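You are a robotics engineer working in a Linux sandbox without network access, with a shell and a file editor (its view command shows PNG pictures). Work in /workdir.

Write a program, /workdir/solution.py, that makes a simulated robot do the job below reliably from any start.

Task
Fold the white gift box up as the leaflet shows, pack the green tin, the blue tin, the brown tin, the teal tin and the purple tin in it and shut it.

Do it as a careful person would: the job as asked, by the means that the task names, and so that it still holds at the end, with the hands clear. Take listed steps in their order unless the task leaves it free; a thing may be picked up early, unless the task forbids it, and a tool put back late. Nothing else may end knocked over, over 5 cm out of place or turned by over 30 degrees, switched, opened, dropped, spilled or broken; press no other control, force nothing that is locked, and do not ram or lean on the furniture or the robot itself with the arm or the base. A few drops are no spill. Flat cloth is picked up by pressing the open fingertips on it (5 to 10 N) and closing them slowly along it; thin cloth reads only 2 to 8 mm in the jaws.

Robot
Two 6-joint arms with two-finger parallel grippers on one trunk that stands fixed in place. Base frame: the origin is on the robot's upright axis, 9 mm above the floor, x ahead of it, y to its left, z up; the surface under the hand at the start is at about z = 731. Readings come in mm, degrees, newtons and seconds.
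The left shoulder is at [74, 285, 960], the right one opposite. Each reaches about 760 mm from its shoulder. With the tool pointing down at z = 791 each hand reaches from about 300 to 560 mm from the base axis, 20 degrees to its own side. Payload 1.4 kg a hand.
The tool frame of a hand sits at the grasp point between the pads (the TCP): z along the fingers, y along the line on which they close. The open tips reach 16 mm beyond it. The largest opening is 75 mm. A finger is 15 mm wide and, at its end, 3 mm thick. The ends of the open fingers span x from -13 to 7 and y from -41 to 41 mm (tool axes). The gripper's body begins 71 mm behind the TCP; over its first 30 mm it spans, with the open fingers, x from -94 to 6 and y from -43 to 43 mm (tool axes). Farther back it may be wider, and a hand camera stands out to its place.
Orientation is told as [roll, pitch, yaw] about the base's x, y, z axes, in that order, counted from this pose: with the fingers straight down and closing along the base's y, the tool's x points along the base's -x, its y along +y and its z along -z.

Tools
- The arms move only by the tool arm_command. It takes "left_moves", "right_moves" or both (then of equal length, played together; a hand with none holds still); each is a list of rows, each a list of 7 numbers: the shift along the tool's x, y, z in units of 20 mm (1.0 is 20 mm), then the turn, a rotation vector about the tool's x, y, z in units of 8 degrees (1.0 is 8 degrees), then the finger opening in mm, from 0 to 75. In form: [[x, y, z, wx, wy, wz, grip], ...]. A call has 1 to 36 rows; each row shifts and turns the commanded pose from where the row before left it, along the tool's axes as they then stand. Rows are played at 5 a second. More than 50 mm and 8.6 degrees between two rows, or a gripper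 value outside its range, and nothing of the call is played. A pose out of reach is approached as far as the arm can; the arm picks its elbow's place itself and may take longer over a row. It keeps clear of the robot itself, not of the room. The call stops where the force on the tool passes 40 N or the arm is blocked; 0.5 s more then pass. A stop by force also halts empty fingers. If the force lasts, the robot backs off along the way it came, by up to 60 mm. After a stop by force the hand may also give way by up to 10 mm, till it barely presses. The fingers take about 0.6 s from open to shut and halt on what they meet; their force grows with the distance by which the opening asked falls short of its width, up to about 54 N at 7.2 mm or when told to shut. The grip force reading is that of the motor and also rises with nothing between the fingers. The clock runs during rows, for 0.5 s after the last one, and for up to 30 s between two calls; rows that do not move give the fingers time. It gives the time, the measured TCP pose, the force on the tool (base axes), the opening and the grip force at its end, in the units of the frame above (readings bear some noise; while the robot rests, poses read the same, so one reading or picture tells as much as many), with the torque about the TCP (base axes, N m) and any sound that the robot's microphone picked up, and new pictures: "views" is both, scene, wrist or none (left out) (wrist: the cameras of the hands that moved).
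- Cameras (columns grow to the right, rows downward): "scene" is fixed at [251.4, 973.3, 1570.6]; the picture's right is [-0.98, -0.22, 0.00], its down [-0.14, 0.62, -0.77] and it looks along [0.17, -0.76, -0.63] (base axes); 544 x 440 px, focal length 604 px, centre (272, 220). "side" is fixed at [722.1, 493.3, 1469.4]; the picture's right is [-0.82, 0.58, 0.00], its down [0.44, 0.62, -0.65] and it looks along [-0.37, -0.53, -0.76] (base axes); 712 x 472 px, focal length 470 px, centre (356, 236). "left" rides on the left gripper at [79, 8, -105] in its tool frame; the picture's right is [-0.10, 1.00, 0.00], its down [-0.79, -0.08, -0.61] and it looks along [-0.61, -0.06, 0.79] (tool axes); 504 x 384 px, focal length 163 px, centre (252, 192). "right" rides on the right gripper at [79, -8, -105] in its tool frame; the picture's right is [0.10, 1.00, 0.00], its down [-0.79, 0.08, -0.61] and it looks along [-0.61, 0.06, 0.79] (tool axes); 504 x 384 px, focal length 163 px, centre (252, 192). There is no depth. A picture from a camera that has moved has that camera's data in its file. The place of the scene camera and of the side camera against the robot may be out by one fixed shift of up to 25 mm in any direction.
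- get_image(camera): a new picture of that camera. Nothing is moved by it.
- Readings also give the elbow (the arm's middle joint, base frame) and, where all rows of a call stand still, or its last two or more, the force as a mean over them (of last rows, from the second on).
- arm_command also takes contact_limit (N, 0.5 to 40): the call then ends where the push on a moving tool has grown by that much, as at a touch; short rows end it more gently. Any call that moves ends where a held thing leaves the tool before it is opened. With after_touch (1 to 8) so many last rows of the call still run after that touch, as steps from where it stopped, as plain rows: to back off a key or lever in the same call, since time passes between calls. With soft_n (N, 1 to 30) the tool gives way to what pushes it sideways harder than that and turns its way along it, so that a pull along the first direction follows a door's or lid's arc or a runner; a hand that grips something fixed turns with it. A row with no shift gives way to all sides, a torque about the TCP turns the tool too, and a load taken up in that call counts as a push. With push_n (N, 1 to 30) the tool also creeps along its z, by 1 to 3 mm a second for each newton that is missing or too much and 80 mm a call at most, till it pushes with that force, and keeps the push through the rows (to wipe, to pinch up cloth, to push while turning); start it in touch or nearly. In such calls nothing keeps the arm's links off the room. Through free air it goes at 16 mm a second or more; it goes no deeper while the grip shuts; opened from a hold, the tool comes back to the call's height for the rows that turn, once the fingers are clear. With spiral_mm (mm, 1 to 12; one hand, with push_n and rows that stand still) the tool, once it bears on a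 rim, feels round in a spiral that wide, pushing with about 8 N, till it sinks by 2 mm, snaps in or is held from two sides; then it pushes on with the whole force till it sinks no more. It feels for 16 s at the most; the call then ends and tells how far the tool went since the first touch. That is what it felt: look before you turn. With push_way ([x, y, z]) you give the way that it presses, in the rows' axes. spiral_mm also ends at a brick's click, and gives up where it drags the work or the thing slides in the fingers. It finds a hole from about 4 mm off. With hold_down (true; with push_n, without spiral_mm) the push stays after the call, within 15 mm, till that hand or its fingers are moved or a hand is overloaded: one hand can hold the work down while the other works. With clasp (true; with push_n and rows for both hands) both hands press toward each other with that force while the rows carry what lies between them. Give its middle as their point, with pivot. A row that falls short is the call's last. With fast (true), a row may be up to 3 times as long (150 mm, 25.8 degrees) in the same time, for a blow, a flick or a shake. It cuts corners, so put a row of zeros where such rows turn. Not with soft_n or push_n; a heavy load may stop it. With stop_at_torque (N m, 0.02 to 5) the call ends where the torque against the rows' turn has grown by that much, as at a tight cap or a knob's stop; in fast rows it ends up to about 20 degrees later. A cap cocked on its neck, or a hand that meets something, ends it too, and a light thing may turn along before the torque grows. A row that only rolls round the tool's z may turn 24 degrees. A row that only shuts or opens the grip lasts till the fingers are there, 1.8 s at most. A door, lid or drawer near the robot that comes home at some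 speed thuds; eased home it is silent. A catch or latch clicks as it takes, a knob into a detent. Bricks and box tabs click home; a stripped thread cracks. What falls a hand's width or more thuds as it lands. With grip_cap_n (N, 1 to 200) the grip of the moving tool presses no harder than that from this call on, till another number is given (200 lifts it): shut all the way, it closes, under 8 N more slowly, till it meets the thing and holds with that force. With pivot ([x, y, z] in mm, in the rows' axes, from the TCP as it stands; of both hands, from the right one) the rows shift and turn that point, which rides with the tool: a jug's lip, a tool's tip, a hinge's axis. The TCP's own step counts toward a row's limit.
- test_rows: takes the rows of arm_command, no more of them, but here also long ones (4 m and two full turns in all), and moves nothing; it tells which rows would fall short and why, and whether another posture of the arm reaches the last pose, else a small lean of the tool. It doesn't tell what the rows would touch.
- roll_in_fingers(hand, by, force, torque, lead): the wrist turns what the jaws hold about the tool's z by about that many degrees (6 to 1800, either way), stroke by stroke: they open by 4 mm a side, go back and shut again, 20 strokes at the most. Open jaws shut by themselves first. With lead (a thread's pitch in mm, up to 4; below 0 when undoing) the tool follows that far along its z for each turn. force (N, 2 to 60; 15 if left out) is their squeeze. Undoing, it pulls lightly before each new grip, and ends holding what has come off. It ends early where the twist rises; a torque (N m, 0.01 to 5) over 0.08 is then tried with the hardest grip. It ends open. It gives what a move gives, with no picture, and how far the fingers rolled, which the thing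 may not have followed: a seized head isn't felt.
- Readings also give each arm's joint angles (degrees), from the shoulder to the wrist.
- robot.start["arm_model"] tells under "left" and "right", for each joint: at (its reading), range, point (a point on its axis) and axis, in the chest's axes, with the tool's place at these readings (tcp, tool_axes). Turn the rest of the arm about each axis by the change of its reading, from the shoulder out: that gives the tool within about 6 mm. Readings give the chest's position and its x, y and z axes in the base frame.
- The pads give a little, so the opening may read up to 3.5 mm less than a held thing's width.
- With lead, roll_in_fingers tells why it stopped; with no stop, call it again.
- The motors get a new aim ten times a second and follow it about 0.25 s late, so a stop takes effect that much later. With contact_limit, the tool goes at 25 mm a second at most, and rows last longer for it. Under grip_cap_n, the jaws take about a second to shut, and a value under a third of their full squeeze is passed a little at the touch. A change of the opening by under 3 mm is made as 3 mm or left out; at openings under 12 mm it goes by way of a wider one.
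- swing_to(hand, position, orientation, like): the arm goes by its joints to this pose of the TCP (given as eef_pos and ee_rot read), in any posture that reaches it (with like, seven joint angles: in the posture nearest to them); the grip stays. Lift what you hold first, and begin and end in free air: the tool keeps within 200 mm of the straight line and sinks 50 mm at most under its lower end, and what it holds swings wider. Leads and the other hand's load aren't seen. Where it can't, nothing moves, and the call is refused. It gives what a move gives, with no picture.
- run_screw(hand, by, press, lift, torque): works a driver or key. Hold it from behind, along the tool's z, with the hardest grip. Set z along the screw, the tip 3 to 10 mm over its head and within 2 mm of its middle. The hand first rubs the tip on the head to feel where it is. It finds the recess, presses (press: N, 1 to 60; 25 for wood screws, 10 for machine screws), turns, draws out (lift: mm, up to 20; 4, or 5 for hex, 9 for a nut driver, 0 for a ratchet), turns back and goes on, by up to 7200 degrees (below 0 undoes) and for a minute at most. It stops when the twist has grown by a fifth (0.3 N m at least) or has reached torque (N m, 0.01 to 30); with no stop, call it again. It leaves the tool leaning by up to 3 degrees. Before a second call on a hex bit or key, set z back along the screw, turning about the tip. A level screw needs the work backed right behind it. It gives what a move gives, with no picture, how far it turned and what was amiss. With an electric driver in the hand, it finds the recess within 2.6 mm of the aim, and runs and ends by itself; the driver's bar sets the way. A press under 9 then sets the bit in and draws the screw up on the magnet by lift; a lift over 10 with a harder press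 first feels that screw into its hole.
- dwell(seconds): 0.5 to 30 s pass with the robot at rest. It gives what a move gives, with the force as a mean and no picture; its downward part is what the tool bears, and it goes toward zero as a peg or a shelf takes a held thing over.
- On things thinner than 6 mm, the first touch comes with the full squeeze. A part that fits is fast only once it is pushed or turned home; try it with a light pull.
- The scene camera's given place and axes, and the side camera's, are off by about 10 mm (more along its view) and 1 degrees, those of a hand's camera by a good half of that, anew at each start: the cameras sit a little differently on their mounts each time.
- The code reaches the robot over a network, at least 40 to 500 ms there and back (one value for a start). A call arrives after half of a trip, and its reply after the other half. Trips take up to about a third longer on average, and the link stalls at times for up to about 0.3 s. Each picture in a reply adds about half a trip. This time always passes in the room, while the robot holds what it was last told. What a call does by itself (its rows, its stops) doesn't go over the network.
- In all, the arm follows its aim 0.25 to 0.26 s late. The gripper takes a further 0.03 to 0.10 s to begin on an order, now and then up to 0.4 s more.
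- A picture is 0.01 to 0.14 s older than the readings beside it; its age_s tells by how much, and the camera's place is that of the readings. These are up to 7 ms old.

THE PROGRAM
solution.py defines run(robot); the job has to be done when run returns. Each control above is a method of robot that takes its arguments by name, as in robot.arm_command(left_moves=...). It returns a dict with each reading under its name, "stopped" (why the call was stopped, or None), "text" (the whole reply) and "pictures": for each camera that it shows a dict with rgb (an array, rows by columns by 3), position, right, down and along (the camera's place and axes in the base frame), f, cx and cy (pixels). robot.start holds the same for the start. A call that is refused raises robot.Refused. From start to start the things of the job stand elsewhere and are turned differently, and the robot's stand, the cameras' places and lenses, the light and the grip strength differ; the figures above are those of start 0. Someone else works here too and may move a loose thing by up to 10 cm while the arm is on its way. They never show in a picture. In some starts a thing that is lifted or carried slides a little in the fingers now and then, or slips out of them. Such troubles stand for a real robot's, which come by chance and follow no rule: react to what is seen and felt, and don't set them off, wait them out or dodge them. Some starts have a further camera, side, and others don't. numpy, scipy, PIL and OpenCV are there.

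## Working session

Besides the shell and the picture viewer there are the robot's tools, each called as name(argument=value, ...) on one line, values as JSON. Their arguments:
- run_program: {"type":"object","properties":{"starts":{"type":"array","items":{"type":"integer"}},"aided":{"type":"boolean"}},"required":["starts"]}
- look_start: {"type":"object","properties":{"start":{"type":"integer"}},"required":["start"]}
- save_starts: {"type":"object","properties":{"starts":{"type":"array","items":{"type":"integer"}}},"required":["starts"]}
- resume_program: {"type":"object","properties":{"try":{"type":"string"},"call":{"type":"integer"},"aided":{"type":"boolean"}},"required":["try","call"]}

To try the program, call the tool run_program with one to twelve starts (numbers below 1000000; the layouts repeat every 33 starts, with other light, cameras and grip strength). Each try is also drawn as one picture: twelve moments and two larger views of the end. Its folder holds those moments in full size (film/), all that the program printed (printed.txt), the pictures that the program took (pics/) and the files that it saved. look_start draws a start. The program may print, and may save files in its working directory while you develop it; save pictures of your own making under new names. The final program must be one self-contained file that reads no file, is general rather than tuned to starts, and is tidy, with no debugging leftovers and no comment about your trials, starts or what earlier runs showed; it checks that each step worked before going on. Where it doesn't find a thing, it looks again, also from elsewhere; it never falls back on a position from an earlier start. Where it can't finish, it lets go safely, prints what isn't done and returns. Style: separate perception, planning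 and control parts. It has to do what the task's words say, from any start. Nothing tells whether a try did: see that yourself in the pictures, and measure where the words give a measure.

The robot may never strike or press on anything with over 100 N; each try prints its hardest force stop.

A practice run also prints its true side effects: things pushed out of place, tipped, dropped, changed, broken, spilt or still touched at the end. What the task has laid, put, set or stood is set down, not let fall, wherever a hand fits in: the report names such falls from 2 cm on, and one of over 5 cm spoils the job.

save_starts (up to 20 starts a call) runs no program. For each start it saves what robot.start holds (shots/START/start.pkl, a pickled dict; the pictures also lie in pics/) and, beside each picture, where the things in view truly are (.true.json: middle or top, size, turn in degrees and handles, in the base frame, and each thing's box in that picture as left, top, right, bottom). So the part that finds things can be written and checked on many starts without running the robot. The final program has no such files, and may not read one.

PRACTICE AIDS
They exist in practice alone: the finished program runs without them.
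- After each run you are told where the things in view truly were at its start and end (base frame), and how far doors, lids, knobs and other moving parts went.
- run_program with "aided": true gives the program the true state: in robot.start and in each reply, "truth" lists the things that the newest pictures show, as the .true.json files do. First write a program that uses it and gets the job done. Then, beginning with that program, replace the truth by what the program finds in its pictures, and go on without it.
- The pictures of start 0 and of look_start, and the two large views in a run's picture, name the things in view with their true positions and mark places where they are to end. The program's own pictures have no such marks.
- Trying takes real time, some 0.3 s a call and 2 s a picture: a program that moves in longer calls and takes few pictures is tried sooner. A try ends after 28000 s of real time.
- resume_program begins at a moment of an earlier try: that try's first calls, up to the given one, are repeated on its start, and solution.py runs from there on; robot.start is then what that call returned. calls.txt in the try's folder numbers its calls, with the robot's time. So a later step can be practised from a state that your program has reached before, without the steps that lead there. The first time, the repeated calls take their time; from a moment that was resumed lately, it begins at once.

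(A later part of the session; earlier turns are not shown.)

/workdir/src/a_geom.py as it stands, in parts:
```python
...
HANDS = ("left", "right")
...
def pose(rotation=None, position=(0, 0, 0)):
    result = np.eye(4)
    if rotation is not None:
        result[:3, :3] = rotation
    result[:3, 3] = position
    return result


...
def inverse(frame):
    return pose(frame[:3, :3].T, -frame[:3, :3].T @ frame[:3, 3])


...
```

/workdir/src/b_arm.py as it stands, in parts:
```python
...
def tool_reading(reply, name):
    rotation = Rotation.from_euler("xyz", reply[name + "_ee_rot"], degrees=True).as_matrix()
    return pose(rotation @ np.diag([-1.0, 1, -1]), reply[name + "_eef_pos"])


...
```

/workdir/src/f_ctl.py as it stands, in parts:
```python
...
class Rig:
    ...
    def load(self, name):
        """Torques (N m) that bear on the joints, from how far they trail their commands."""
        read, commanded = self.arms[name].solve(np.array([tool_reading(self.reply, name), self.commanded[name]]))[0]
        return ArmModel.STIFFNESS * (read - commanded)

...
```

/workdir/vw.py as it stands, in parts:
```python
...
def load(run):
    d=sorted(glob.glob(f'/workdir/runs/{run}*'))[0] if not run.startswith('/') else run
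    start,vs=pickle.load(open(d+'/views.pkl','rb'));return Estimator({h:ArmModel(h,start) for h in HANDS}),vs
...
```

```bash
cd /workdir && cat src/b_arm.py && cat tt.py && cat tr2.py
```

```text
# ---------------------------------------------------------------------------
# Robot model
# ---------------------------------------------------------------------------

FINGER_END = 17.7
TIPS = (-1, 0, FINGER_END)
OPEN = 75.0
CHEST = vec((-160, -450, 800), (160, 450, 850))


def other_hand(hand):
    return HANDS[hand == "left"]


def finger_spot(side, gap, x=0.0, z=FINGER_END):
    """A point on the pad of the finger on the tool's +y (1) or -y (-1) side."""
    return vec(x, side * gap / 2, z)


class ArmModel:
    """Closed-form kinematics and a hull of spheres for one arm."""

    JOINTS = [0, 1, 3, 4, 5, 6]
    STIFFNESS = np.radians([80, 80, 80, 10, 10, 10])
    FLEX = vec(0.18, 0.035, 0.06, 0.35, 0.45, 0.4)
    FRICTION = vec(0.15, 0.36, 0.24, 0.22, 0.2, 0.16)
    FINGER_HULL = np.array([
        (1, 1, 10, 5), (0, 2, 1, 7), (-1, 3, -12, 8), (-15, 3, -12, 7), (-1, 6, -27, 9),
        (-16, 6, -27, 9), (-30, 5, -27, 8), (-3, 9, -44, 12), (-24, 9, -44, 12), (-46, 8, -44, 11),
        (-4, 11, -60, 14), (-30, 11, -60, 14), (-55, 11, -58, 13), (-76, 10, -58, 18)], float)
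    BODY_HULL = np.array(
        [(x, y, -76, 19) for x in (-12, -45, -78) for y in (-30, 0, 30)]
        + [(-44, 0, z, 32) for z in (-100, -125, -150, -175)] + [(-82, 0, -98, 18)], float)

    def __init__(self, name, start):
        model = start["arm_model"][name]
        at = np.array(model["at"])[self.JOINTS]
        points = np.array(model["point"])[self.JOINTS] + start["chest position"]
        axes = np.array(model["axis"])[self.JOINTS]
        tool = pose(Rotation.from_matrix(np.array(model["tool_axes"]).T).as_matrix(),
                    np.add(model["tcp"], start["chest position"]))
        self.limits = np.array(model["range"])[self.JOINTS]
        self.mirror = np.sign(axes[0, 2])
        self.base = vec(*points[0, :2], points[1, 2])
        out = heading(self.mirror * at[0])
        forearm = points[3] - points[2]
        wrist = points[5] + axes[5] * ((points[4] - points[5]) @ axes[5])
        self.shoulder = (points[1] - self.base) @ out
        self.upper = np.linalg.norm(points[2] - points[1])
        self.fore = np.linalg.norm(forearm)
        self.crank = at[1] + at[2] - np.degrees(np.arctan2(forearm @ out, forearm[2]))
        self.link = np.linalg.norm(wrist - points[3])
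        self.wrist = apply(inverse(tool), wrist)
        self.camera = inverse(tool_reading(start, name)) @ camera_pose(start["pictures"][name])

    @staticmethod
    def _pitched(out, degrees):
        a = np.radians(degrees)[..., None]
        return np.sin(a) * out + np.cos(a) * EZ

    def _plane(self, q1):
        a = np.radians(self.mirror * q1)
        return (np.stack([np.cos(a), np.sin(a), 0 * a], -1), np.stack([-np.sin(a), np.cos(a), 0 * a], -1))

    def chain(self, q):
        """Tool pose, and a point on and the direction of each joint's axis."""
        q = np.asarray(q, float)
        out, across = self._plane(q[..., 0])
        pitch = q[..., 1:4].sum(-1)
        shoulder = self.base + self.shoulder * out
        elbow = shoulder + self.upper * self._pitched(out, q[..., 1])
        knuckle = elbow + self.fore * self._pitched(out, q[..., 1] + q[..., 2] - self.crank)
        along, back = self._pitched(out, pitch), self._pitched(out, pitch + 90)
        wrist = knuckle + self.link * along
        swing = np.radians(self.mirror * (q[..., 4] - 90))[..., None]
        spin = np.radians(self.mirror * q[..., 5])[..., None]
        z = np.cos(swing) * along - np.sin(swing) * across
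        x = np.cos(spin) * back + np.sin(spin) * np.cross(z, back)
        tool = np.zeros(q.shape[:-1] + (4, 4))
        tool[..., :3, :3] = np.stack([x, np.cross(z, x), z], -1)
        tool[..., :3, 3] = wrist - tool[..., :3, :3] @ self.wrist
        tool[..., 3, 3] = 1
        points = np.stack([self.base + 0 * out, shoulder, elbow, knuckle, wrist, wrist], -2)
        axes = np.stack([self.mirror * EZ + 0 * out, across, across, across, self.mirror * back, self.mirror * z], -2)
        return tool, points, axes

    def solve(self, tool):
        """Joint angles for tool poses, and how far (mm or degrees) they stay within reach."""
        wrist = tool[..., :3, 3] + tool[..., :3, :3] @ self.wrist - self.base
        q1 = self.mirror * np.degrees(np.arctan2(wrist[..., 1], wrist[..., 0]))
        out, across = self._plane(q1)
        x, z = tool[..., :3, 0], tool[..., :3, 2]
        q5 = 90 - self.mirror * np.degrees(np.arcsin(np.clip((z * across).sum(-1), -1, 1)))
        pitch = np.degrees(np.arctan2((z * out).sum(-1), z[..., 2])) % 360
        back = self._pitched(out, pitch + 90)
        q6 = self.mirror * np.degrees(np.arctan2((x * np.cross(z, back)).sum(-1), (x * back).sum(-1)))
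        knuckle = wrist - self.link * self._pitched(out, pitch) - self.shoulder * out
        span = np.linalg.norm(knuckle, axis=-1)
        bend = np.arccos(np.clip((span ** 2 - self.upper ** 2 - self.fore ** 2) / (2 * self.upper * self.fore), -1, 1))
        q2 = np.degrees(np.arctan2((knuckle * out).sum(-1), knuckle[..., 2])
                        - np.arctan2(self.fore * np.sin(bend), self.upper + self.fore * np.cos(bend)))
        q3 = np.degrees(bend) + self.crank
        q = np.stack([q1, q2, q3, pitch - q2 - q3, q5, q6], -1)
        margin = np.minimum(q - self.limits[:, 0], self.limits[:, 1] - q).min(-1)
        return q, np.minimum(margin, self.upper + self.fore - span)

    def levers(self, q):
        """Joint torques (N m) for each newton and each N m that the fingertips exert."""
        tool, points, axes = self.chain(q)
        tips = tool[..., None, :3, 3] + FINGER_END * tool[..., None, :3, 2]
        return np.cross(axes, tips - points) / 1000, axes

    def give(self, q, force, torque):
        """How far (degrees) the joints give way when the fingertips exert a force and a torque."""
        per_force, per_torque = self.levers(q)
        return (per_force @ force + per_torque @ torque) * (1 / self.STIFFNESS + self.FLEX)

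    def weight_torques(self, q):
        tool, points, axes = self.chain(q)
        _, shoulder, elbow, knuckle, wrist, _ = np.moveaxis(points, -2, 0)
        masses = [(2, 1.4, (shoulder + elbow) / 2), (3, 1.0, (elbow + knuckle) / 2),
                  (4, 0.5, wrist - 45 * axes[..., 4, :]), (5, 1.0, tool[..., :3, :] @ (-42, 0, -115, 1))]
        return sum(np.cross(centre[..., None, :] - points, axes)[..., 2] * mass * 0.00981 * (np.arange(6) < joints)
                   for joints, mass, centre in masses)

    def hand_hull(self, gap):
        """Spheres (x, y, z, radius) in tool axes: fingers, body and camera."""
        finger = self.FINGER_HULL + (0, gap / 2, 0, 0)
        lens = self.camera[:3, 3] - 12 * self.camera[:3, 2]
        rod = [(x, lens[1] / 2, lens[2], 9) for x in np.arange(-5, lens[0] - 15, 17)]
        return np.vstack([finger, finger * (1, -1, 1, 1), self.BODY_HULL, rod, [(*lens, 19)]])

    def hull(self, tool, gap):
        """Centres and radii of spheres around the hand (first) and the arm."""
        hand = self.hand_hull(gap)
        _, points, axes = self.chain(self.solve(tool)[0])
        shoulder, elbow, knuckle, wrist = (points[..., i, :] for i in (1, 2, 3, 4))
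        ahead = unit(knuckle - elbow)
        lift = np.cross(ahead, axes[..., 1, :])
        motor = -self.mirror * axes[..., 4, :]
        arm = [(wrist + 66 * motor, 41), ((wrist + knuckle) / 2 + 25 * motor, 38),
               (knuckle, 54), (elbow, 55), (elbow + 40 * lift + 31 * ahead, 82)]
        arm += [(knuckle + t * (elbow + 58 * lift - knuckle), max(34, 19 + 45 * t)) for t in np.arange(1, 6) / 6]
        arm += [(shoulder + t * (elbow - shoulder), 44) for t in (0.2, 0.4, 0.6, 0.8)]
        centres = np.einsum("...ij,kj->...ki", tool[..., :3, :3], hand[:, :3]) + tool[..., None, :3, 3]
        return (np.concatenate([centres, np.stack([c for c, _ in arm], -2)], -2),
                np.r_[hand[:, 3], [r for _, r in arm]])


def tool_reading(reply, name):
    rotation = Rotation.from_euler("xyz", reply[name + "_ee_rot"], degrees=True).as_matrix()
    return pose(rotation @ np.diag([-1.0, 1, -1]), reply[name + "_eef_pos"])


def camera_pose(picture):
    axes = np.column_stack([picture["right"], picture["down"], picture["along"]])
    return pose(Rotation.from_matrix(axes).as_matrix(), picture["position"])

"""tt.py RUN a b : true tins and sticks that moved"""
import pickle,sys,glob,numpy as np
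d=sorted(glob.glob(f'/workdir/runs/{sys.argv[1]}*'))[0];C=pickle.load(open(d+'/calls.pkl','rb'));a,b=map(int,sys.argv[2:4]);seen=[]
for n,k,kw,r in C:
    new=[]
    for t in r.get('truth',[]):
        if t['name'] in('tin','driftwood stick'):
            p=np.array(t['centre'])
            if not any(np.abs(p-q).max()<2.5 for q in seen): seen.append(p);new.append(f"{t['name'][:3]}{p.astype(int).tolist()}t{t.get('tilt')}")
    if a<=n<=b and (new or k=='arm_command' and len(sys.argv)>4):
        print(n,k[:3],*[f"{h[0]}{np.round(r[h+'_eef_pos']).astype(int).tolist()}g{r[h+'_finger_gap']:.0f}" for h in('left','right') if h+'_moves' in kw],*new,(r.get('stopped') or '')[:60])
"""tr2.py RUN a b : fingertip pads (estimated, box axes) after each call"""
exec(open('/workdir/vw.py').read().split("if __name__")[0])
h=open('/workdir/exp/harness.py').read();exec(h[:h.index('class Spy')])
d=sorted(glob.glob(f'/workdir/runs/{sys.argv[1]}*'))[0];C=pickle.load(open(d+'/calls.pkl','rb'));E,vs=load(d);ang={};shown={};bt=''
rng=list(map(int,sys.argv[2:]))
for n,k,kw,r in C:
    for t in r.get('truth',[]):
        if t['name']=='white gift box': bt=f0([*t['centre'],t['yaw'],t['tilt']])
        elif 'now' in t and t['name'][15:] in TN: ang[TN[t['name'][15:]]]=t['now']
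    ch={k:v for k,v in ang.items() if abs(v-shown.get(k,0))>1.5};shown.update(ch)
    if any(a<=n<=b for a,b in zip(rng[::2],rng[1::2])) and k!='get_image':
        p=([p for p in vs if p['n']>n]+vs[-1:])[0];E.state=p['state'];out=[]
        for x in HANDS:
            if x+'_moves' in kw:
                T=inverse(E.box())@E.tool(x,E.arms[x].solve(tool_reading(r,x))[0]);g=r[x+'_finger_gap']
                out.append(x[0]+''.join(f0(apply(T,finger_spot(s,g,4))) for s in (-1,1))+'F'+f0(E.box()[:3,:3].T@r[x+'_contact_force']))
        print(n,k[:3],len(kw.get('left_moves') or kw.get('right_moves') or []),*out,bt if bt!=shown.get('bt') else '',*[f'{k}={v:.0f}' for k,v in ch.items()]);shown['bt']=bt
```

```bash
cd /workdir && cat > /tmp/d.py <<'E'
import pickle,glob,numpy as np
d=sorted(glob.glob('/workdir/runs/132_start352*'))[0];C=pickle.load(open(d+'/calls.pkl','rb'))
for n,k,kw,r in C:
    if 349<=n<=392 and k!='get_image':
        s=' '.join(f"{h[0]}:{len(kw[h+'_moves'])}" for h in('left','right') if h+'_moves' in kw)
        if k=='test_rows':
            t=r['text']
            if 'fall short' in t: print(n,k,s,t[:330].replace('\n',' '));print('    first',[np.round(x,2).tolist() for x in kw['right_moves'][:3]] if 'right_moves' in kw else '')
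        else:
            print(n,k,s,'R',np.round(r['right_eef_pos']).tolist(),np.round(r['right_joint angles']).tolist(),np.round(r['right_contact_force']).tolist(),'L',np.round(r['left_eef_pos']).tolist(),(r['stopped'] or '')[:50])
E
python3 /tmp/d.py; cat src/e_plan.py
```

```text
351 arm_command l:4 r:4 R [436.0, 74.0, 751.0] [44.0, 62.0, 0.0, 64.0, 34.0, 81.0, -20.0] [0.0, 0.0, 21.0] L [273.0, 117.0, 796.0] 
353 arm_command l:1 R [436.0, 74.0, 751.0] [44.0, 62.0, 0.0, 64.0, 34.0, 81.0, -20.0] [0.0, 0.0, 21.0] L [273.0, 117.0, 796.0] 
355 arm_command l:1 R [436.0, 74.0, 751.0] [44.0, 62.0, 0.0, 64.0, 34.0, 81.0, -20.0] [1.0, 1.0, 23.0] L [272.0, 116.0, 796.0] 
357 arm_command l:17 r:17 R [433.0, 76.0, 751.0] [44.0, 62.0, 0.0, 63.0, 35.0, 81.0, -20.0] [3.0, 0.0, 21.0] L [311.0, 116.0, 787.0] 
359 arm_command l:7 R [433.0, 76.0, 751.0] [44.0, 62.0, 0.0, 63.0, 35.0, 81.0, -20.0] [2.0, 1.0, 22.0] L [315.0, 147.0, 855.0] 
361 arm_command r:7 R [385.0, 38.0, 756.0] [45.0, 65.0, 0.0, 55.0, 57.0, 81.0, -20.0] [-4.0, -4.0, 3.0] L [315.0, 147.0, 855.0] 
363 arm_command l:16 R [384.0, 38.0, 756.0] [45.0, 65.0, 0.0, 55.0, 58.0, 81.0, -20.0] [-4.0, -5.0, 4.0] L [273.0, 333.0, 995.0] 
365 arm_command r:27 R [343.0, -363.0, 1023.0] [-10.0, 9.0, 0.0, 84.0, 88.0, 81.0, -67.0] [1.0, 0.0, 1.0] L [273.0, 333.0, 995.0] 
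371 arm_command l:17 R [343.0, -363.0, 1023.0] [-10.0, 9.0, 0.0, 84.0, 88.0, 81.0, -67.0] [1.0, -0.0, 0.0] L [441.0, 86.0, 846.0] 
374 arm_command l:11 R [343.0, -363.0, 1023.0] [-10.0, 9.0, 0.0, 84.0, 88.0, 81.0, -67.0] [1.0, 0.0, 0.0] L [444.0, 85.0, 764.0] 
376 arm_command l:4 R [343.0, -363.0, 1023.0] [-10.0, 9.0, 0.0, 84.0, 88.0, 81.0, -67.0] [2.0, 1.0, 1.0] L [441.0, 88.0, 754.0] 
379 arm_command l:5 R [343.0, -363.0, 1023.0] [-10.0, 9.0, 0.0, 84.0, 88.0, 81.0, -67.0] [2.0, 0.0, 1.0] L [477.0, 82.0, 790.0] 
381 arm_command l:13 R [343.0, -363.0, 1023.0] [-10.0, 9.0, 0.0, 84.0, 88.0, 81.0, -67.0] [1.0, -0.0, 1.0] L [494.0, 82.0, 886.0] 
383 arm_command l:24 R [343.0, -363.0, 1023.0] [-10.0, 9.0, 0.0, 84.0, 88.0, 81.0, -67.0] [1.0, -1.0, 1.0] L [385.0, 487.0, 1001.0] 


# ---------------------------------------------------------------------------
# Planning
# ---------------------------------------------------------------------------

class Trouble(Exception):
    """A step can't be carried out."""


class OutOfReach(Trouble):
    """There is no room or reach for a step as things stand."""


class Aim:
    """Where a tool truly is to be, its opening, and the force (N) and torque (N m) that its fingertips exert."""

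    def __init__(self, tool, gap, force=(0, 0, 0), torque=(0, 0, 0), shut=False, stride=30):
        self.tool, self.gap, self.force, self.torque = tool, gap, vec(*force), vec(*torque)
        self.shut, self.stride = shut, stride

    def opening(self):
        return 0.0 if self.shut else np.clip(self.gap, 0, OPEN)

    def toward(self, other, share):
        return Aim(blend(self.tool, other.tool, share), self.gap + share * (other.gap - self.gap),
                   self.force + share * (other.force - self.force), self.torque + share * (other.torque - self.torque),
                   other.shut, other.stride)

    def placed(self, frame):
        return Aim(frame @ self.tool, self.gap, frame[:3, :3] @ self.force, frame[:3, :3] @ self.torque,
                   self.shut, self.stride)


class Mark:
    """One moment of a stroke, in box axes: a spot of the hand lies on a point, the hand is swung
    from the attitude that the planner picks for the stroke, and some creases have new angles.
    `carry` is how far the box has been moved by then, `stride` the longest step on the way there, and `support`
    the share of its force that a helping hand keeps. `then` is what follows: so many seconds of rest, a correction
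    ("settle", "feel"), a check ("gripped", "arrived", "sunk", "borne") or the helper's leaving ("alone")."""

    SHUT_TIPS = np.array([(x, side * y, z) for side in (1, -1)
                          for x, y, z in ((5.7, 2, FINGER_END), (-8, 2, FINGER_END), (6.5, 4.5, 0), (-20, 4.5, 0))])

    def __init__(self, point, spot, gap, force=(0, 0, 0), **more):
        self.point, self.spot, self.gap, self.force = vec(*point), vec(*spot), gap, vec(*force)
        self.swing, self.carry, self.torque, self.angles = np.eye(3), np.eye(4), np.zeros(3), {}
        self.shut, self.against, self.stride, self.then, self.support = False, None, 30, None, 1.0
        vars(self).update(more)

    def but(self, **changes):
        return Mark(**{**vars(self), **changes})

    def tools(self, attitudes):
        tools = np.zeros(attitudes.shape[:-2] + (4, 4))
        tools[..., :3, :3] = self.swing @ attitudes
        tools[..., :3, 3] = self.point - tools[..., :3, :3] @ self.spot
        tools[..., 3, 3] = 1
        if self.against is not None:
            bulge = (self.against @ tools[..., :3, :3] @ (self.SHUT_TIPS - self.spot).T).max(-1)
            tools[..., :3, 3] -= bulge[..., None] * self.against
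        return self.carry @ tools

    def aim(self, attitude):
        return Aim(self.tools(attitude), self.gap, self.force, self.torque, self.shut, self.stride)


def ending(marks, then):
    return marks[:-1] + [marks[-1].but(then=then)]


class Option:
    """One way to make a stroke: its marks, the attitudes to choose from (with what each costs),
    and the panels that the fingers may come close to. It begins at least at the height `hover`,
    and its key marks are the ones checked for room."""

    def __init__(self, marks, attitudes, touching=tuple(PANELS), cost=0.0, hover=75, **details):
        self.hover = marks[0].but(point=np.maximum(marks[0].point, (-1e4, -1e4, hover)), stride=30, then=None)
        self.marks, self.touching, self.details = marks, touching, {"away": None, "bends": {}, **details}
        self.attitudes, self.costs = attitudes[0], attitudes[1] + cost
        marks = [self.hover] + marks
        traits = np.array([np.r_[apply(mark.carry, mark.point) - mark.spot, 4 * mark.force, mark.gap / 2,
                                 130 * (mark.carry[:3, :3] @ mark.swing).ravel()] for mark in marks])
        self.keys = [marks[index] for index in corners_of(traits, 14)]


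def corners_of(line, tolerance):
    """Indices of the points that a polyline needs to keep its shape."""
    if len(line) < 3:
        return list(range(len(line)))
    chord, offsets = line[-1] - line[0], line - line[0]
    strays = np.linalg.norm(offsets - np.clip(offsets @ chord / (chord @ chord + 1e-9), 0, 1)[:, None] * chord, axis=1)
    split = strays.argmax() if strays.max() > tolerance else len(line) // 2
    if strays.max() <= tolerance and np.linalg.norm(chord[:3]) < 80:
        return [0, len(line) - 1]
    return corners_of(line[:split + 1], tolerance)[:-1] + [split + k for k in corners_of(line[split:], tolerance)]


def attitudes(facings, pitches, rolls=(0,), cost=lambda facing, pitch, roll: (pitch / 80) ** 2 + (roll / 60) ** 2):
    grid = [(facing, pitch, roll) for facing in facings for pitch in pitches for roll in rolls]
    turns = Rotation.from_euler("ZXY", [(facing, roll, -pitch) for facing, pitch, roll in grid], degrees=True)
    return turns.as_matrix() @ np.diag([-1.0, 1, -1]), np.array([cost(*angles) for angles in grid])


def block_distance(points, low, high):
    return np.linalg.norm(np.maximum(0, np.maximum(low - points, points - high)), axis=-1)


def sphere_gaps(centres, radii, others):
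    """Least gap between each set of spheres and the other spheres (x, y, z, radius)."""
    if not len(others):
        return np.full(centres.shape[:-2], 1e3)
    squares = (centres ** 2).sum(-1)[..., None] - 2 * centres @ others[:, :3].T + (others[:, :3] ** 2).sum(1)
    return (np.sqrt(np.maximum(squares, 0)) - radii[:, None] - others[:, 3]).min((-1, -2))


class Planner:
    """Picks hand attitudes and ways that stay in reach and clear of the robot, the room and the box."""

    TRUNK = [CHEST, (vec(-80, -25, 0), vec(-15, 25, 1500)),
             (vec(0, 245, 850), vec(120, 355, 1005)), (vec(0, -355, 850), vec(120, -245, 1005))]
    ARMS_APART, MOST_GIVE = 12, 21
    TRAVEL_ROOM = {"reach": 8, "box": 26, "bench": 26, "trunk": 6, "tins": 22, "things": 16, "other arm": 10}

    def __init__(self, scene, without=(), box=None, angles=None):
        self.estimator, self.arms, self.bench = scene.estimator, scene.estimator.arms, scene.bench
        self.tins, self.setbacks = tin_spheres(scene.tins(without)), scene.setbacks
        self.box = self.estimator.box() if box is None else box
        self.angles = self.estimator.angles() if angles is None else angles

    def commands(self, hand, tools, mark=None):
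        """The poses that have to be commanded, which are what the robot checks against itself."""
        arm, joints = self.arms[hand], self.estimator.readings_for(hand, tools)
        if mark:
            joints = joints + arm.give(joints, self.box[:3, :3] @ mark.force, self.box[:3, :3] @ mark.torque)
        return arm.chain(joints)[0]

    def spheres(self, hand, commands, tools):
        """The room that an arm takes up, where it is commanded to be and where it is."""
        (commanded, actual), radii = self.arms[hand].hull(np.array([commands, tools]), OPEN)
        centres = np.concatenate([commanded, actual], -2)
        return np.concatenate([centres, np.r_[radii, radii - 8][:, None] + 0 * centres[..., :1]], -1)

    def clearances(self, hand, tools, gap, mark=None, touching=(), others=()):
        """How far (mm) tool poses stay from each kind of hindrance."""
        arm, commands = self.arms[hand], self.commands(hand, tools, mark)
        centres, radii = arm.hull(tools, gap)
        depth = arm.hand_hull(gap)[:, 2]
        count, bulky = len(depth), depth < (-35 if touching else 50)
        frames, to_box = panel_frames({**self.angles, **(mark.angles if mark else {})}), np.full(len(tools), 1e3)
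        for name, panel in PANELS.items():
            local = apply(inverse(self.box @ (mark.carry if mark else np.eye(4)) @ frames[name]), centres)
            gaps = block_distance(local, panel.outline.min(0), panel.outline.max(0)) - np.minimum(radii, 42) - CARD / 2
            if name in touching:
                gaps[:, np.flatnonzero(~bulky)] = 1e3
            to_box = np.minimum(to_box, gaps.min(1))
        checked = arm.hull(commands, OPEN)[0]
        own = (np.linalg.norm(checked[:, :count, None] - checked[:, None, -4:], axis=-1)
               - radii[:count, None] - radii[-4:])
        trunk = [(block_distance(checked, *block) - radii)[:, :count + 3].min(1) for block in self.TRUNK]
        pressing = mark is not None and mark.force[2] < 0 and mark.point[2] < 10
        (joints, margins), readings = arm.solve(np.array([tools, commands])), self.estimator.readings_for(hand, tools)
        return {"edge": self.bench.inset(tools[:, :3] @ (*(mark.spot if mark else TIPS), 1)) - 5 + 1e3 * (not pressing),
                "reach": np.minimum(margins.min(0) - 2, 4 * (self.MOST_GIVE - np.abs(joints[1] - readings).max(-1))),
                "box": to_box,
                "bench": (centres[..., 2] - radii)[:, np.flatnonzero(bulky)].min(1) - self.box[2, 3] - 2,
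                "trunk": np.min(trunk + [own.min((1, 2))], 0) - 12,
                "tins": sphere_gaps(centres[:, :count], radii[:count], self.tins) - 2,
                "things": (self.bench.room(centres) - np.minimum(radii, 42)).min(1) - 2,
                "other arm": sphere_gaps(checked, radii, others) - self.ARMS_APART}

    @staticmethod
    def strain(clearances):
        """A cost that grows as clearances shrink, and steeply where they are used up."""
        scales = {"edge": 5, "reach": 6, "box": 4, "bench": 4, "trunk": 10, "tins": 6, "things": 8, "other arm": 14}
        return sum(np.exp(-np.maximum(gap, 0) / scales[kind]) + np.maximum(-gap, 0) for kind, gap in clearances.items())

    def misgivings(self, hand, tools):
        """A cost for strokes that begin much like one that has gone wrong."""
        return sum(1.5 * np.exp(-(((tools - tool)[:, :3] / (0.5, 0.5, 0.5, 60)) ** 2).sum((1, 2)))
                   for name, tool in self.setbacks if name == hand)

    def rank(self, options, hands=HANDS, others=None, keep=40):
        """The best choices of option, hand and attitude, cheapest first."""
        choices = []
        for option, hand in product(options, hands):
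            tools = np.array([self.box @ mark.tools(option.attitudes) for mark in option.keys])
            alive, least = np.flatnonzero(self.arms[hand].solve(tools)[1].min(0) > 2), {}
            for mark, at_mark in zip(option.keys, tools):
                if len(alive):
                    here = self.clearances(hand, at_mark[alive], mark.gap, mark, option.touching,
                                           (others or {}).get(hand, ()))
                    fair = np.min(list(here.values()), 0) > -6
                    least = {kind: np.minimum(gap, least.get(kind, gap))[fair] for kind, gap in here.items()}
                    alive = alive[fair]
            if len(alive):
                total = option.costs[alive] + self.strain(least) + self.misgivings(hand, tools[0, alive])
                choices += [SimpleNamespace(hand=hand, attitude=option.attitudes[alive[k]], cost=total[k],
                                            hover=option.hover, marks=option.marks, keys=option.keys,
                                            tools=tools[:, alive[k]],
                                            least={kind: gap[k] for kind, gap in least.items()},  # DEV
                                            **option.details) for k in np.argsort(total)[:keep]]
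        return sorted(choices, key=lambda choice: choice.cost)

    def best(self, options, hands=HANDS, others=None):
        choices = self.rank(options, hands, others, keep=1)
        if not choices:
            raise OutOfReach("no hand can get there")
        return choices[0]

    def best_alone(self, options):
        choice = self.best(options)
        return choice, None, choice.cost

    def best_pair(self, options, helpers, mismatch=lambda choice, helper: 0.0):
        """The cheapest pair of a stroke and a helping pose of the other hand that keep clear of each other;
        gives the two and their cost."""
        choices, helping, best = self.rank(options, keep=6), self.rank(helpers), (None, None, 14)
        for hand, other in (HANDS, HANDS[::-1]):
            mates = [helper for helper in helping if helper.hand == other][:400]
            if not mates:
                continue
            tools = np.array([mate.tools[-1] for mate in mates])
            hulls = self.spheres(other, self.commands(other, tools, mates[0].marks[-1]), tools)
            for choice in [choice for choice in choices if choice.hand == hand][:40]:
                total = choice.cost + np.array([mate.cost + mismatch(choice, mate) for mate in mates])
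                alive, gaps = np.arange(len(mates)), np.full(len(mates), 1e3)
                for tool, mark in zip(choice.tools[::-1], choice.keys[::-1]):
                    alive = alive[(total + self.strain({"other arm": gaps}))[alive] < best[2] - 0.03]
                    if len(alive):
                        spheres = np.column_stack(self.arms[hand].hull(self.commands(hand, tool, mark), OPEN))
                        gaps[alive] = np.minimum(gaps[alive], sphere_gaps(hulls[alive, :, :3], hulls[0, :, 3], spheres)
                                                 - self.ARMS_APART)
                total += self.strain({"other arm": gaps})
                if len(alive) and total[alive].min() < best[2]:
                    index = alive[total[alive].argmin()]
                    choice.least["other arm"] = gaps[index]  # DEV
                    best = (choice, mates[index], total[index])
        if best[0] is None:
            raise OutOfReach("the two hands can't get there together")
        return best

    def way(self, hand, start, goal, gap, others):
        """Tool poses along a clear way between two poses, straight in joint space between a few corners."""
        arm, random = self.arms[hand], np.random.default_rng(0)
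        first, last = arm.solve(start)[0], arm.solve(goal)[0]

        def rate(corners):
            corners = [first, *corners, last]
            joints = np.vstack([np.linspace(a, b, int(np.abs((b - a) * (1, 1, 1, 0.6, 0.5, 0.3)).max() / 1.5) + 2)[1:]
                                for a, b in zip(corners, corners[1:])])
            tools = arm.chain(joints)[0]
            gone = np.cumsum(np.linalg.norm(np.diff(np.vstack([first, joints]), axis=0), axis=1))
            share = np.minimum(1, np.minimum(gone, gone[-1] - gone) / 14)
            gaps = self.clearances(hand, tools, gap, others=others)
            nearer_end = (gone > gone[-1] / 2).astype(int)
            short = sum(np.maximum(0, room - (1 - share) * np.maximum(0, room + 2 - ends[kind][nearer_end])
                                   - gaps[kind])
                        for kind, room in self.TRAVEL_ROOM.items())
            return short.max() + 0.1 * short.mean() + gone[-1] / 60, short.max(), corners[1:-1], tools

        def raised(tool, height):
            return np.clip(arm.solve(pose(None, (0, 0, height)) @ tool)[0], *inside)

        def tightened(rated):
            for shares in ((0.5, 0.5), (0.7, 1), (1, 0.7)) * (3 if rated[2] else 0):
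                shorter = rate([end + share * (corner - end)
                                for end, share, corner in zip((first, last), shares, rated[2])])
                rated = shorter if shorter[1] < max(rated[1] + 0.2, 2) else rated
            return rated

        ends = self.clearances(hand, np.array([start, goal]), gap, others=others)
        if min(gaps[1] for gaps in ends.values()) < -12:
            raise Trouble(f"the {hand} hand has no room")
        inside = arm.limits[:, 0] + 6, arm.limits[:, 1] - 6
        best = rate([])
        if best[1] > 1:
            top = max(start[2, 3], goal[2, 3])
            best = min([best] + [rate([raised(start, level - start[2, 3]), raised(goal, level - goal[2, 3])])
                                 for level in top + vec(0, 30, 70, 130)], key=lambda rated: rated[0])
        for attempt in range(400):
            if best[1] < 2 + attempt / 50:
                return tightened(best)[3]
            corners = best[2] or [first + (last - first) * share for share in (0.3, 0.7)]
            size = random.choice([3, 8, 20]) * vec(1, 1, 1, 1.3, 1.3, 2)
            shared = random.normal(size=6) * size
            best = min(best, rate([np.clip(corner + shared * random.integers(2) + 0.5 * random.normal(size=6) * size,
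                                           *inside) for corner in corners]), key=lambda rated: rated[0])
        raise Trouble(f"the {hand} hand has no clear way")
```

```bash
cd /workdir && cat > /tmp/d.py <<'E'
exec(open('/workdir/vw.py').read().split("if __name__")[0])
import pickle,glob,numpy as np
# all out-of-reach events in any run with calls.pkl: how do the hands count afterwards?
for d in sorted(glob.glob('/workdir/runs/*')):
    try: C=pickle.load(open(d+'/calls.pkl','rb'))
    except Exception: continue
    for n,k,kw,r in C:
        if k=='arm_command' and 'out of reach' in r.get('text',''):
            print(d[14:],n,[h for h in HANDS if h+'_moves' in kw],len(kw.get('left_moves') or kw.get('right_moves')),r['stopped'],[l[:150] for l in r['text'].split('\n') if 'reach' in l or 'count' in l])
E
timeout 550 python3 /tmp/d.py | cut -c1-330 | tail -40
```

```text
Traceback (most recent call last):
  File "/tmp/d.py", line 7, in <module>
    for n,k,kw,r in C:
        ^^^^^^^^
ValueError: too many values to unpack (expected 4)
```

```bash
cd /workdir && sed -i 's/    for n,k,kw,r in C:/    if not C or len(C[0])!=4: continue\n    for n,k,kw,r in C:/' /tmp/d.py && timeout 550 python3 /tmp/d.py | cut -c1-330 | tail -40
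```

```text
069_start2 35 ['left', 'right'] 8 None ["left hand out of reach, approached as far as the arm can: row 3 (row 3: the arm would meet the robot's body; short by 7.0 mm and 1.0 degrees)"]
069_start2 44 ['left', 'right'] 8 None ["left hand out of reach, approached as far as the arm can: row 3 (row 3: the arm would meet the robot's body; short by 8.0 mm and 1.0 degrees)"]
081_start17 352 ['left'] 36 None ["left hand out of reach, approached as far as the arm can: row 17 (row 17: the arm can't take that pose from this posture; short by 11.0 mm and 1.0 deg"]
132_start352 357 ['left', 'right'] 17 None ['left hand out of reach, approached as far as the arm can: row 11 (row 11: the arm would meet the other arm; short by 5.0 mm and 0.0 degrees)']
```

```bash
cd /workdir && cat > /tmp/d.py <<'E'
exec(open('/workdir/vw.py').read().split("if __name__")[0])
import pickle,glob,numpy as np
def step(T,row): return T@pose(Rotation.from_rotvec(np.array(row[3:6])*8,degrees=True).as_matrix(),np.array(row[:3])*20)
for run,ev in (('132_start352',357),('081_start17',352),('069_start2',35)):
    d=sorted(glob.glob(f'/workdir/runs/{run}*'))[0];C=pickle.load(open(d+'/calls.pkl','rb'))
    A=[c for c in C if c[1]=='arm_command']
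    i=[c[0] for c in A].index(ev)
    print(run, A[i][3]['text'][:700].replace('\n',' | '))
    for h in HANDS:
        # commanded before the event: forward from the last free pose; after: backward from next free pose
        def free(c): return np.linalg.norm(c[3][h+'_contact_force'])<3.5 and c[3][h+'_eef_pos'][2]>830
        j=max([k for k in range(i) if free(A[k])],default=None)
        l=min([k for k in range(i+1,len(A)) if free(A[k])],default=None)
        if j is None or l is None: print(h,'none');continue
        T=tool_reading(A[j][3],h)
        for c in A[j+1:i]:
            for row in c[2].get(h+'_moves',[]): T=step(T,row)
        Ts=[T]
        for row in A[i][2].get(h+'_moves',[]): Ts.append(step(Ts[-1],row))
        M=np.eye(4)
        for c in A[i+1:l+1]:
            for row in c[2].get(h+'_moves',[]): M=step(M,row)
        after=tool_reading(A[l][3],h)@inverse(M)
        print(h,'stops between',[c[0] for c in A[j+1:l+1] if c[3]['stopped'] or 'out of reach' in c[3]['text']],'after',np.round(after[:3,3]),'read',np.round(tool_reading(A[i][3],h)[:3,3]),'all rows',np.round(Ts[-1][:3,3]),'rows',[np.round(t[:3,3]).astype(int).tolist() for t in Ts[::2]][:12])
E
timeout 550 python3 /tmp/d.py | cut -c1-900
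```

```text
132_start352 time_s: 738.9 | left_eef_pos: [310.7, 116.0, 786.7] | left_ee_rot: [8.1, -30.8, -86.8] | left_contact_force: [-4.6, 0.3, 1.1] | left_wrist_torque: [0.01, 0.06, 0.03] | left_finger_gap: 26.4 | left_grip_force: 0.8 | left_joint angles: [31.7, 12.9, 0.0, 143.3, -1.7, 70.4, -48.4] | left_elbow: [126.9, 258.9, 1217.1] | left hand out of reach, approached as far as the arm can: row 11 (row 11: the arm would meet the other arm; short by 5.0 mm and 0.0 degrees) | right_eef_pos: [433.1, 76.5, 751.1] | right_ee_rot: [1.5, -21.5, 65.1] | right_contact_force: [3.4, 0.1, 20.9] | right_wrist_torque: [-0.01, -0.06, -0.06] | right_finger_gap: 20.3 | right_grip_force: 0.1 | right_joint angles: [44.0, 62.1, 0.0, 63.2, 35.1, 81.0, -19.8] | rig
left stops between [357] after [331. 113. 793.] read [311. 116. 787.] all rows [346. 120. 775.] rows [[275, 116, 794], [275, 117, 782], [301, 115, 787], [318, 111, 794], [332, 111, 797], [338, 113, 794], [344, 115, 791], [350, 116, 787], [348, 118, 779]]
right stops between [357] after [356.  11. 665.] read [433.  76. 751.] all rows [357.  21. 668.] rows [[374, 15, 667], [374, 15, 668], [370, 16, 668], [363, 16, 667], [358, 17, 667], [355, 18, 667], [354, 19, 667], [352, 20, 667], [355, 21, 667]]
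081_start17 time_s: 779.6 | left_eef_pos: [513.5, 25.1, 1084.4] | left_ee_rot: [-31.2, -12.1, 43.4] | left_contact_force: [-1.8, 1.6, -2.1] | left_wrist_torque: [-0.01, -0.04, 0.0] | left_finger_gap: 74.8 | left_grip_force: 0.1 | left_joint angles: [26.7, 46.4, 0.0, 20.1, 80.3, 89.6, 66.9] | left_elbow: [248.9, 205.1, 1142.0] | left hand out of reach, approached as far as the arm can: row 17 (row 17: the arm can't take that pose from this posture; short by 11.0 mm and 1.0 degrees) | right_eef_pos: [318.4, -373.4, 999.4] | right_ee_rot: [0.9, -23.1, 54.3] | right_contact_force: [-0.2, 0.8, -1.2] | right_wrist_torque: [0.0, 0.0, 0.0] | right_finger_gap: 75.0 | right_grip_force: 0.0 | right_joint angles: [-21.1, -3.0, 0.0, 102.3, 75.6, 6
left stops between [352] after [ 515.   28. 1096.] read [ 514.   25. 1084.] all rows [ 490.  395. 1086.] rows [[405, 66, 845], [418, 60, 854], [444, 45, 884], [466, 34, 916], [484, 24, 949], [497, 17, 984], [506, 12, 1018], [510, 10, 1051], [510, 10, 1083], [522, 58, 1094], [530, 97, 1091], [535, 136, 1090]]
right stops between [352] after [ 318. -374.  999.] read [ 318. -373.  999.] all rows [ 318. -374.  999.] rows [[318, -374, 999]]
069_start2 time_s: 77.7 | left_eef_pos: [241.2, 96.5, 794.8] | left_ee_rot: [13.9, 0.1, -91.5] | left_contact_force: [1.5, -0.4, -0.5] | left_wrist_torque: [0.0, 0.0, -0.01] | left_finger_gap: 70.0 | left_grip_force: 0.0 | left_joint angles: [60.3, 17.6, 0.0, 132.4, 22.8, 101.9, -31.9] | left_elbow: [108.9, 212.9, 1211.9] | left hand out of reach, approached as far as the arm can: row 3 (row 3: the arm would meet the robot's body; short by 7.0 mm and 1.0 degrees) | right_eef_pos: [458.4, 30.9, 755.3] | right_ee_rot: [1.9, -48.1, 88.6] | right_contact_force: [-0.9, -0.7, 20.6] | right_wrist_torque: [0.25, -0.04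, 0.06] | right_finger_gap: 20.0 | right_grip_force: 0.0 | right_joint angles: [30.5, 53.1, 0.0, 88.5, 9.8, 49.6, -48.2] | right
left none
right none
```

```bash
cd /workdir && sed -n 1,135p src/e_tsteps.py; cat ed.py; cat mk.sh
```

```text
# The order of the folds, and where the box and the tins have to be for them.

EASY, FAIR = 2.2, 3.2
CLEAR_OF_CHEST, HANDY_SPOT = CHEST[1, 0] + 120, vec(0, -200, 0)


class Step:
    """One fold: its strokes, the angles that it should leave and those that it must reach, the lists of angles to try
    when reading them, a place (x, y, yaw) of the box that suits the arms, the steps that prepare for it,
    whether the lid needs room above it, how often it is made while no click has been heard,
    other strokes to take turns with, and by how many degrees more it is worth a second try."""

    def __init__(self, label, strokes, leaves, least, scans, suits, *needs,
                 lifts_lid=False, silent_turns=0, otherwise=None, margin=0):
        self.label, self.strokes, self.leaves, self.least = label, strokes, leaves, dict(zip(leaves, least))
        self.scans, self.suits, self.needs, self.lifts_lid = scans, suits, needs, lifts_lid
        self.silent_turns, self.otherwise, self.margin = silent_turns, otherwise or strokes, margin

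    def done(self, angles, clicks, margin):
        return (all(angles[name] >= angle + margin for name, angle in self.least.items())
                and (clicks >= 2 or self.silent_turns <= 0))


def scan(name, first, last, step=2):
    return [{name: angle} for angle in np.arange(first, last, step)]


def lid_scan(backs, lids):
    return [dict(back=back, lid=slope - back) for back in backs for slope in range(0, 185, 2)
            if lids[0] <= slope - back <= lids[1]]


OPEN_LID = lid_scan(range(0, 71, 7), (0, 60))


def folding_steps():
    tray, lid, wings, last = (400, 70, 8), (400, 130, 5), (400, 20, 42), (400, 30, 0)
    ears = ("front ear+", "front ear-", "back ear+", "back ear-")
    hem = dict(front=90, inner=98, rim=82)
    locked = {**hem, **dict.fromkeys((*OPPOSITE, *ears[:2]), 90)}
    fronts = [[hem] + [dict(front=front, rim=min(bend, 70), inner=max(bend - 70, 0))
                       for front, bend in product(range(0, 81, 5), range(0, 141, 10))]]
    fronts += [scan(name, 56, 92) for name in OPPOSITE]
    steps = []

    def add(*details, **more):
        steps.append(Step(*details, **more))
        return steps[-1]

    def add_side(name, least, loosening):
        return add(f"raising {name}", partial(raise_side, name), {name: 80}, [least],
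                   [scan(name, 0, 100)], tray, loosening)

    first = add("loosening side+", partial(loosen_side, "side+"), {"side+": 12, "side-": 1}, [6],
                [scan("side+", 0, 40), scan("side-", 0, 60)], tray, lifts_lid=True)
    raising = add_side("side+", 70, first)
    second = add("loosening side-", partial(loosen_side, "side-"), {"side-": 12, "side+": 74}, [6],
                 [scan("side-", 0, 40), scan("side+", 0, 90)], tray, raising, lifts_lid=True)
    add_side("side+", 78, first)
    add_side("side-", 77, second)
    folding = [add(f"folding {name}", partial(fold_ear, name), {name: 82}, [65],
                   [scan(name, -12, 120, 3)], tray, margin=12) for name in ears]
    raising = add("raising the front wall", raise_front, dict(front=55, rim=32, inner=2), [18, 15], fronts, tray)
    bending = add("bending the wall's top in", bend_rim, dict(rim=70, front=30, inner=2), [56], fronts, tray, raising)
    rolling = add("rolling the front wall over", roll_front, locked, [82, 82], fronts, tray, bending)
    add("pressing the tabs home", press_rim, locked, [82, 82], fronts, tray, rolling,
        silent_turns=6, otherwise=roll_front)
    loosening = add("loosening the lid", loosen_lid, {"lid": 10}, [-10],
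                    [scan("lid", 0, 30, 1), *(step.scans[0] for step in folding[2:])], lid, lifts_lid=True, margin=14)
    raising = add("raising the back wall", raise_back, {"back": 42, "lid": 20}, [22],
                  [OPEN_LID], lid, loosening, *folding[2:], lifts_lid=True, margin=10)
    for name in ("wing+", "wing-"):
        add(f"folding {name}", partial(fold_wing, name), {name: 93, "back": 40, "lid": 16}, [87],
            [OPEN_LID, scan(name, -12, 130, 3)], wings, raising, margin=4)
    add("folding the flap", fold_flap, {"flap": 80, "back": 38, "lid": 14}, [60],
        [OPEN_LID, scan("flap", -12, 125, 3)], last, margin=6)
    add("shutting the lid", shut_lid, {"back": 88, "lid": 92}, [82, 85], [lid_scan(range(10, 91, 8), (6, 94))], last)
    return steps


def plan_step(planner, step):
    """The strokes of the working hand and of the helping one, if any, and their cost."""
    if step.lifts_lid and apply(planner.box, LID_OUTLINE)[:, 0].min() < CHEST[1, 0] + 5:
        raise OutOfReach("the lid lies under the robot's chest")
    options, *helping = step.strokes(planner.angles)
    return planner.best_pair(options, *helping) if helping else planner.best_alone(options)


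def step_cost(planner, step):
    with suppress(OutOfReach):
        return plan_step(planner, step)[2]
    return 14.0


def box_body(edges, angles):
    """Points all over the box, in its own axes."""
    frames = panel_frames(angles)
    rims = [apply(frame, edges.points[edges.panel == index][::4]) for index, frame in enumerate(frames.values())]
    return np.vstack(rims + [apply(frames[name], PANELS[name].outline.mean(0) + square_grid(50, 50))
                             for name in ("floor", "lid")])


def placed(places, points):
    """Points of the box at each of several places (x, y, z, yaw)."""
    ahead, left = heading(places[:, 3:]), heading(places[:, 3:] + 90)
    return places[:, None, :3] + points[:, :1] * ahead + points[:, 1:2] * left + points[:, 2:] * EZ


def vacant_places(bench, here, body, steps):
    """Places where the box would stand on the bench, clear of all but the tins, and how badly each suits the arms."""
    places = here + np.array(list(product(range(-180, 181, 10), range(-300, 301, 20), [0], range(-72, 73, 4))))
    unsuited = (((places[:, [0, 1, 3]] - steps[0].suits) / (60, 110, 17)) ** 2).sum(1)
    fit = (unsuited < 9) & (bench.inset(placed(places, square_grid(85, 85))).min(1) > 0)
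    if any(step.lifts_lid for step in steps):
        ahead = placed(places, LID_OUTLINE)[..., 0].min(1) - CHEST[1, 0]
        fit, unsuited = fit & (ahead > 12), unsuited + np.interp(ahead, (12, 32), (1.5, 0))
    for points in np.array_split(body, 10):
        fit[fit] = bench.room(placed(places[fit], points)).min(1) > 0
    fit[np.abs(places - here).sum(1).argmin()] = True
    return places[fit], unsuited[fit]


def better_place(scene, steps):
    """A place of the box where these steps can be made, above all the first. Gives its pose,
    the tins that are in the way, and the points that they have to keep clear of."""
    estimator, bench, colours = scene.estimator, scene.bench, list(scene.loose)
    here, angles = estimator.part("place"), estimator.angles()
    body = box_body(estimator.edges, angles)
    places, unsuited = vacant_places(bench, here, body, steps)
    fingers = vec(0, -205 if angles["front"] < 45 else -135, 0) + np.outer((-45, 0, 45), EX)

    def gaps(at, points):
        points = placed(at, points)
import glob,re
def _find(old):
    fs=[f for f in glob.glob('/workdir/src/*.py') if old in open(f).read()]
    assert len(fs)==1 and open(fs[0]).read().count(old)==1,(old,fs)
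    return fs[0],open(fs[0]).read()
def sub(old,new):
    f,s=_find(old);open(f,'w').write(s.replace(old,new))
def redef(head,new):
    """replace the def/class that begins with head (incl. indentation) by new"""
    f,s=_find('\n'+head);a=s.index('\n'+head)+1;ind=len(head)-len(head.lstrip())
    m=re.compile(r'\n\n+ {0,%d}\S'%ind).search(s,a);b=m.start() if m else len(s.rstrip('\n'))
    open(f,'w').write(s[:a]+new.strip('\n')+s[b:] if new else s[:a].rstrip('\n')+s[b:])
cd /workdir; cat src/*.py exp/harness.py > solution.py; echo "$1" >> solution.py; [ -n "$2" ] && cat exp/$2.py >> solution.py; python3 -m py_compile solution.py
```

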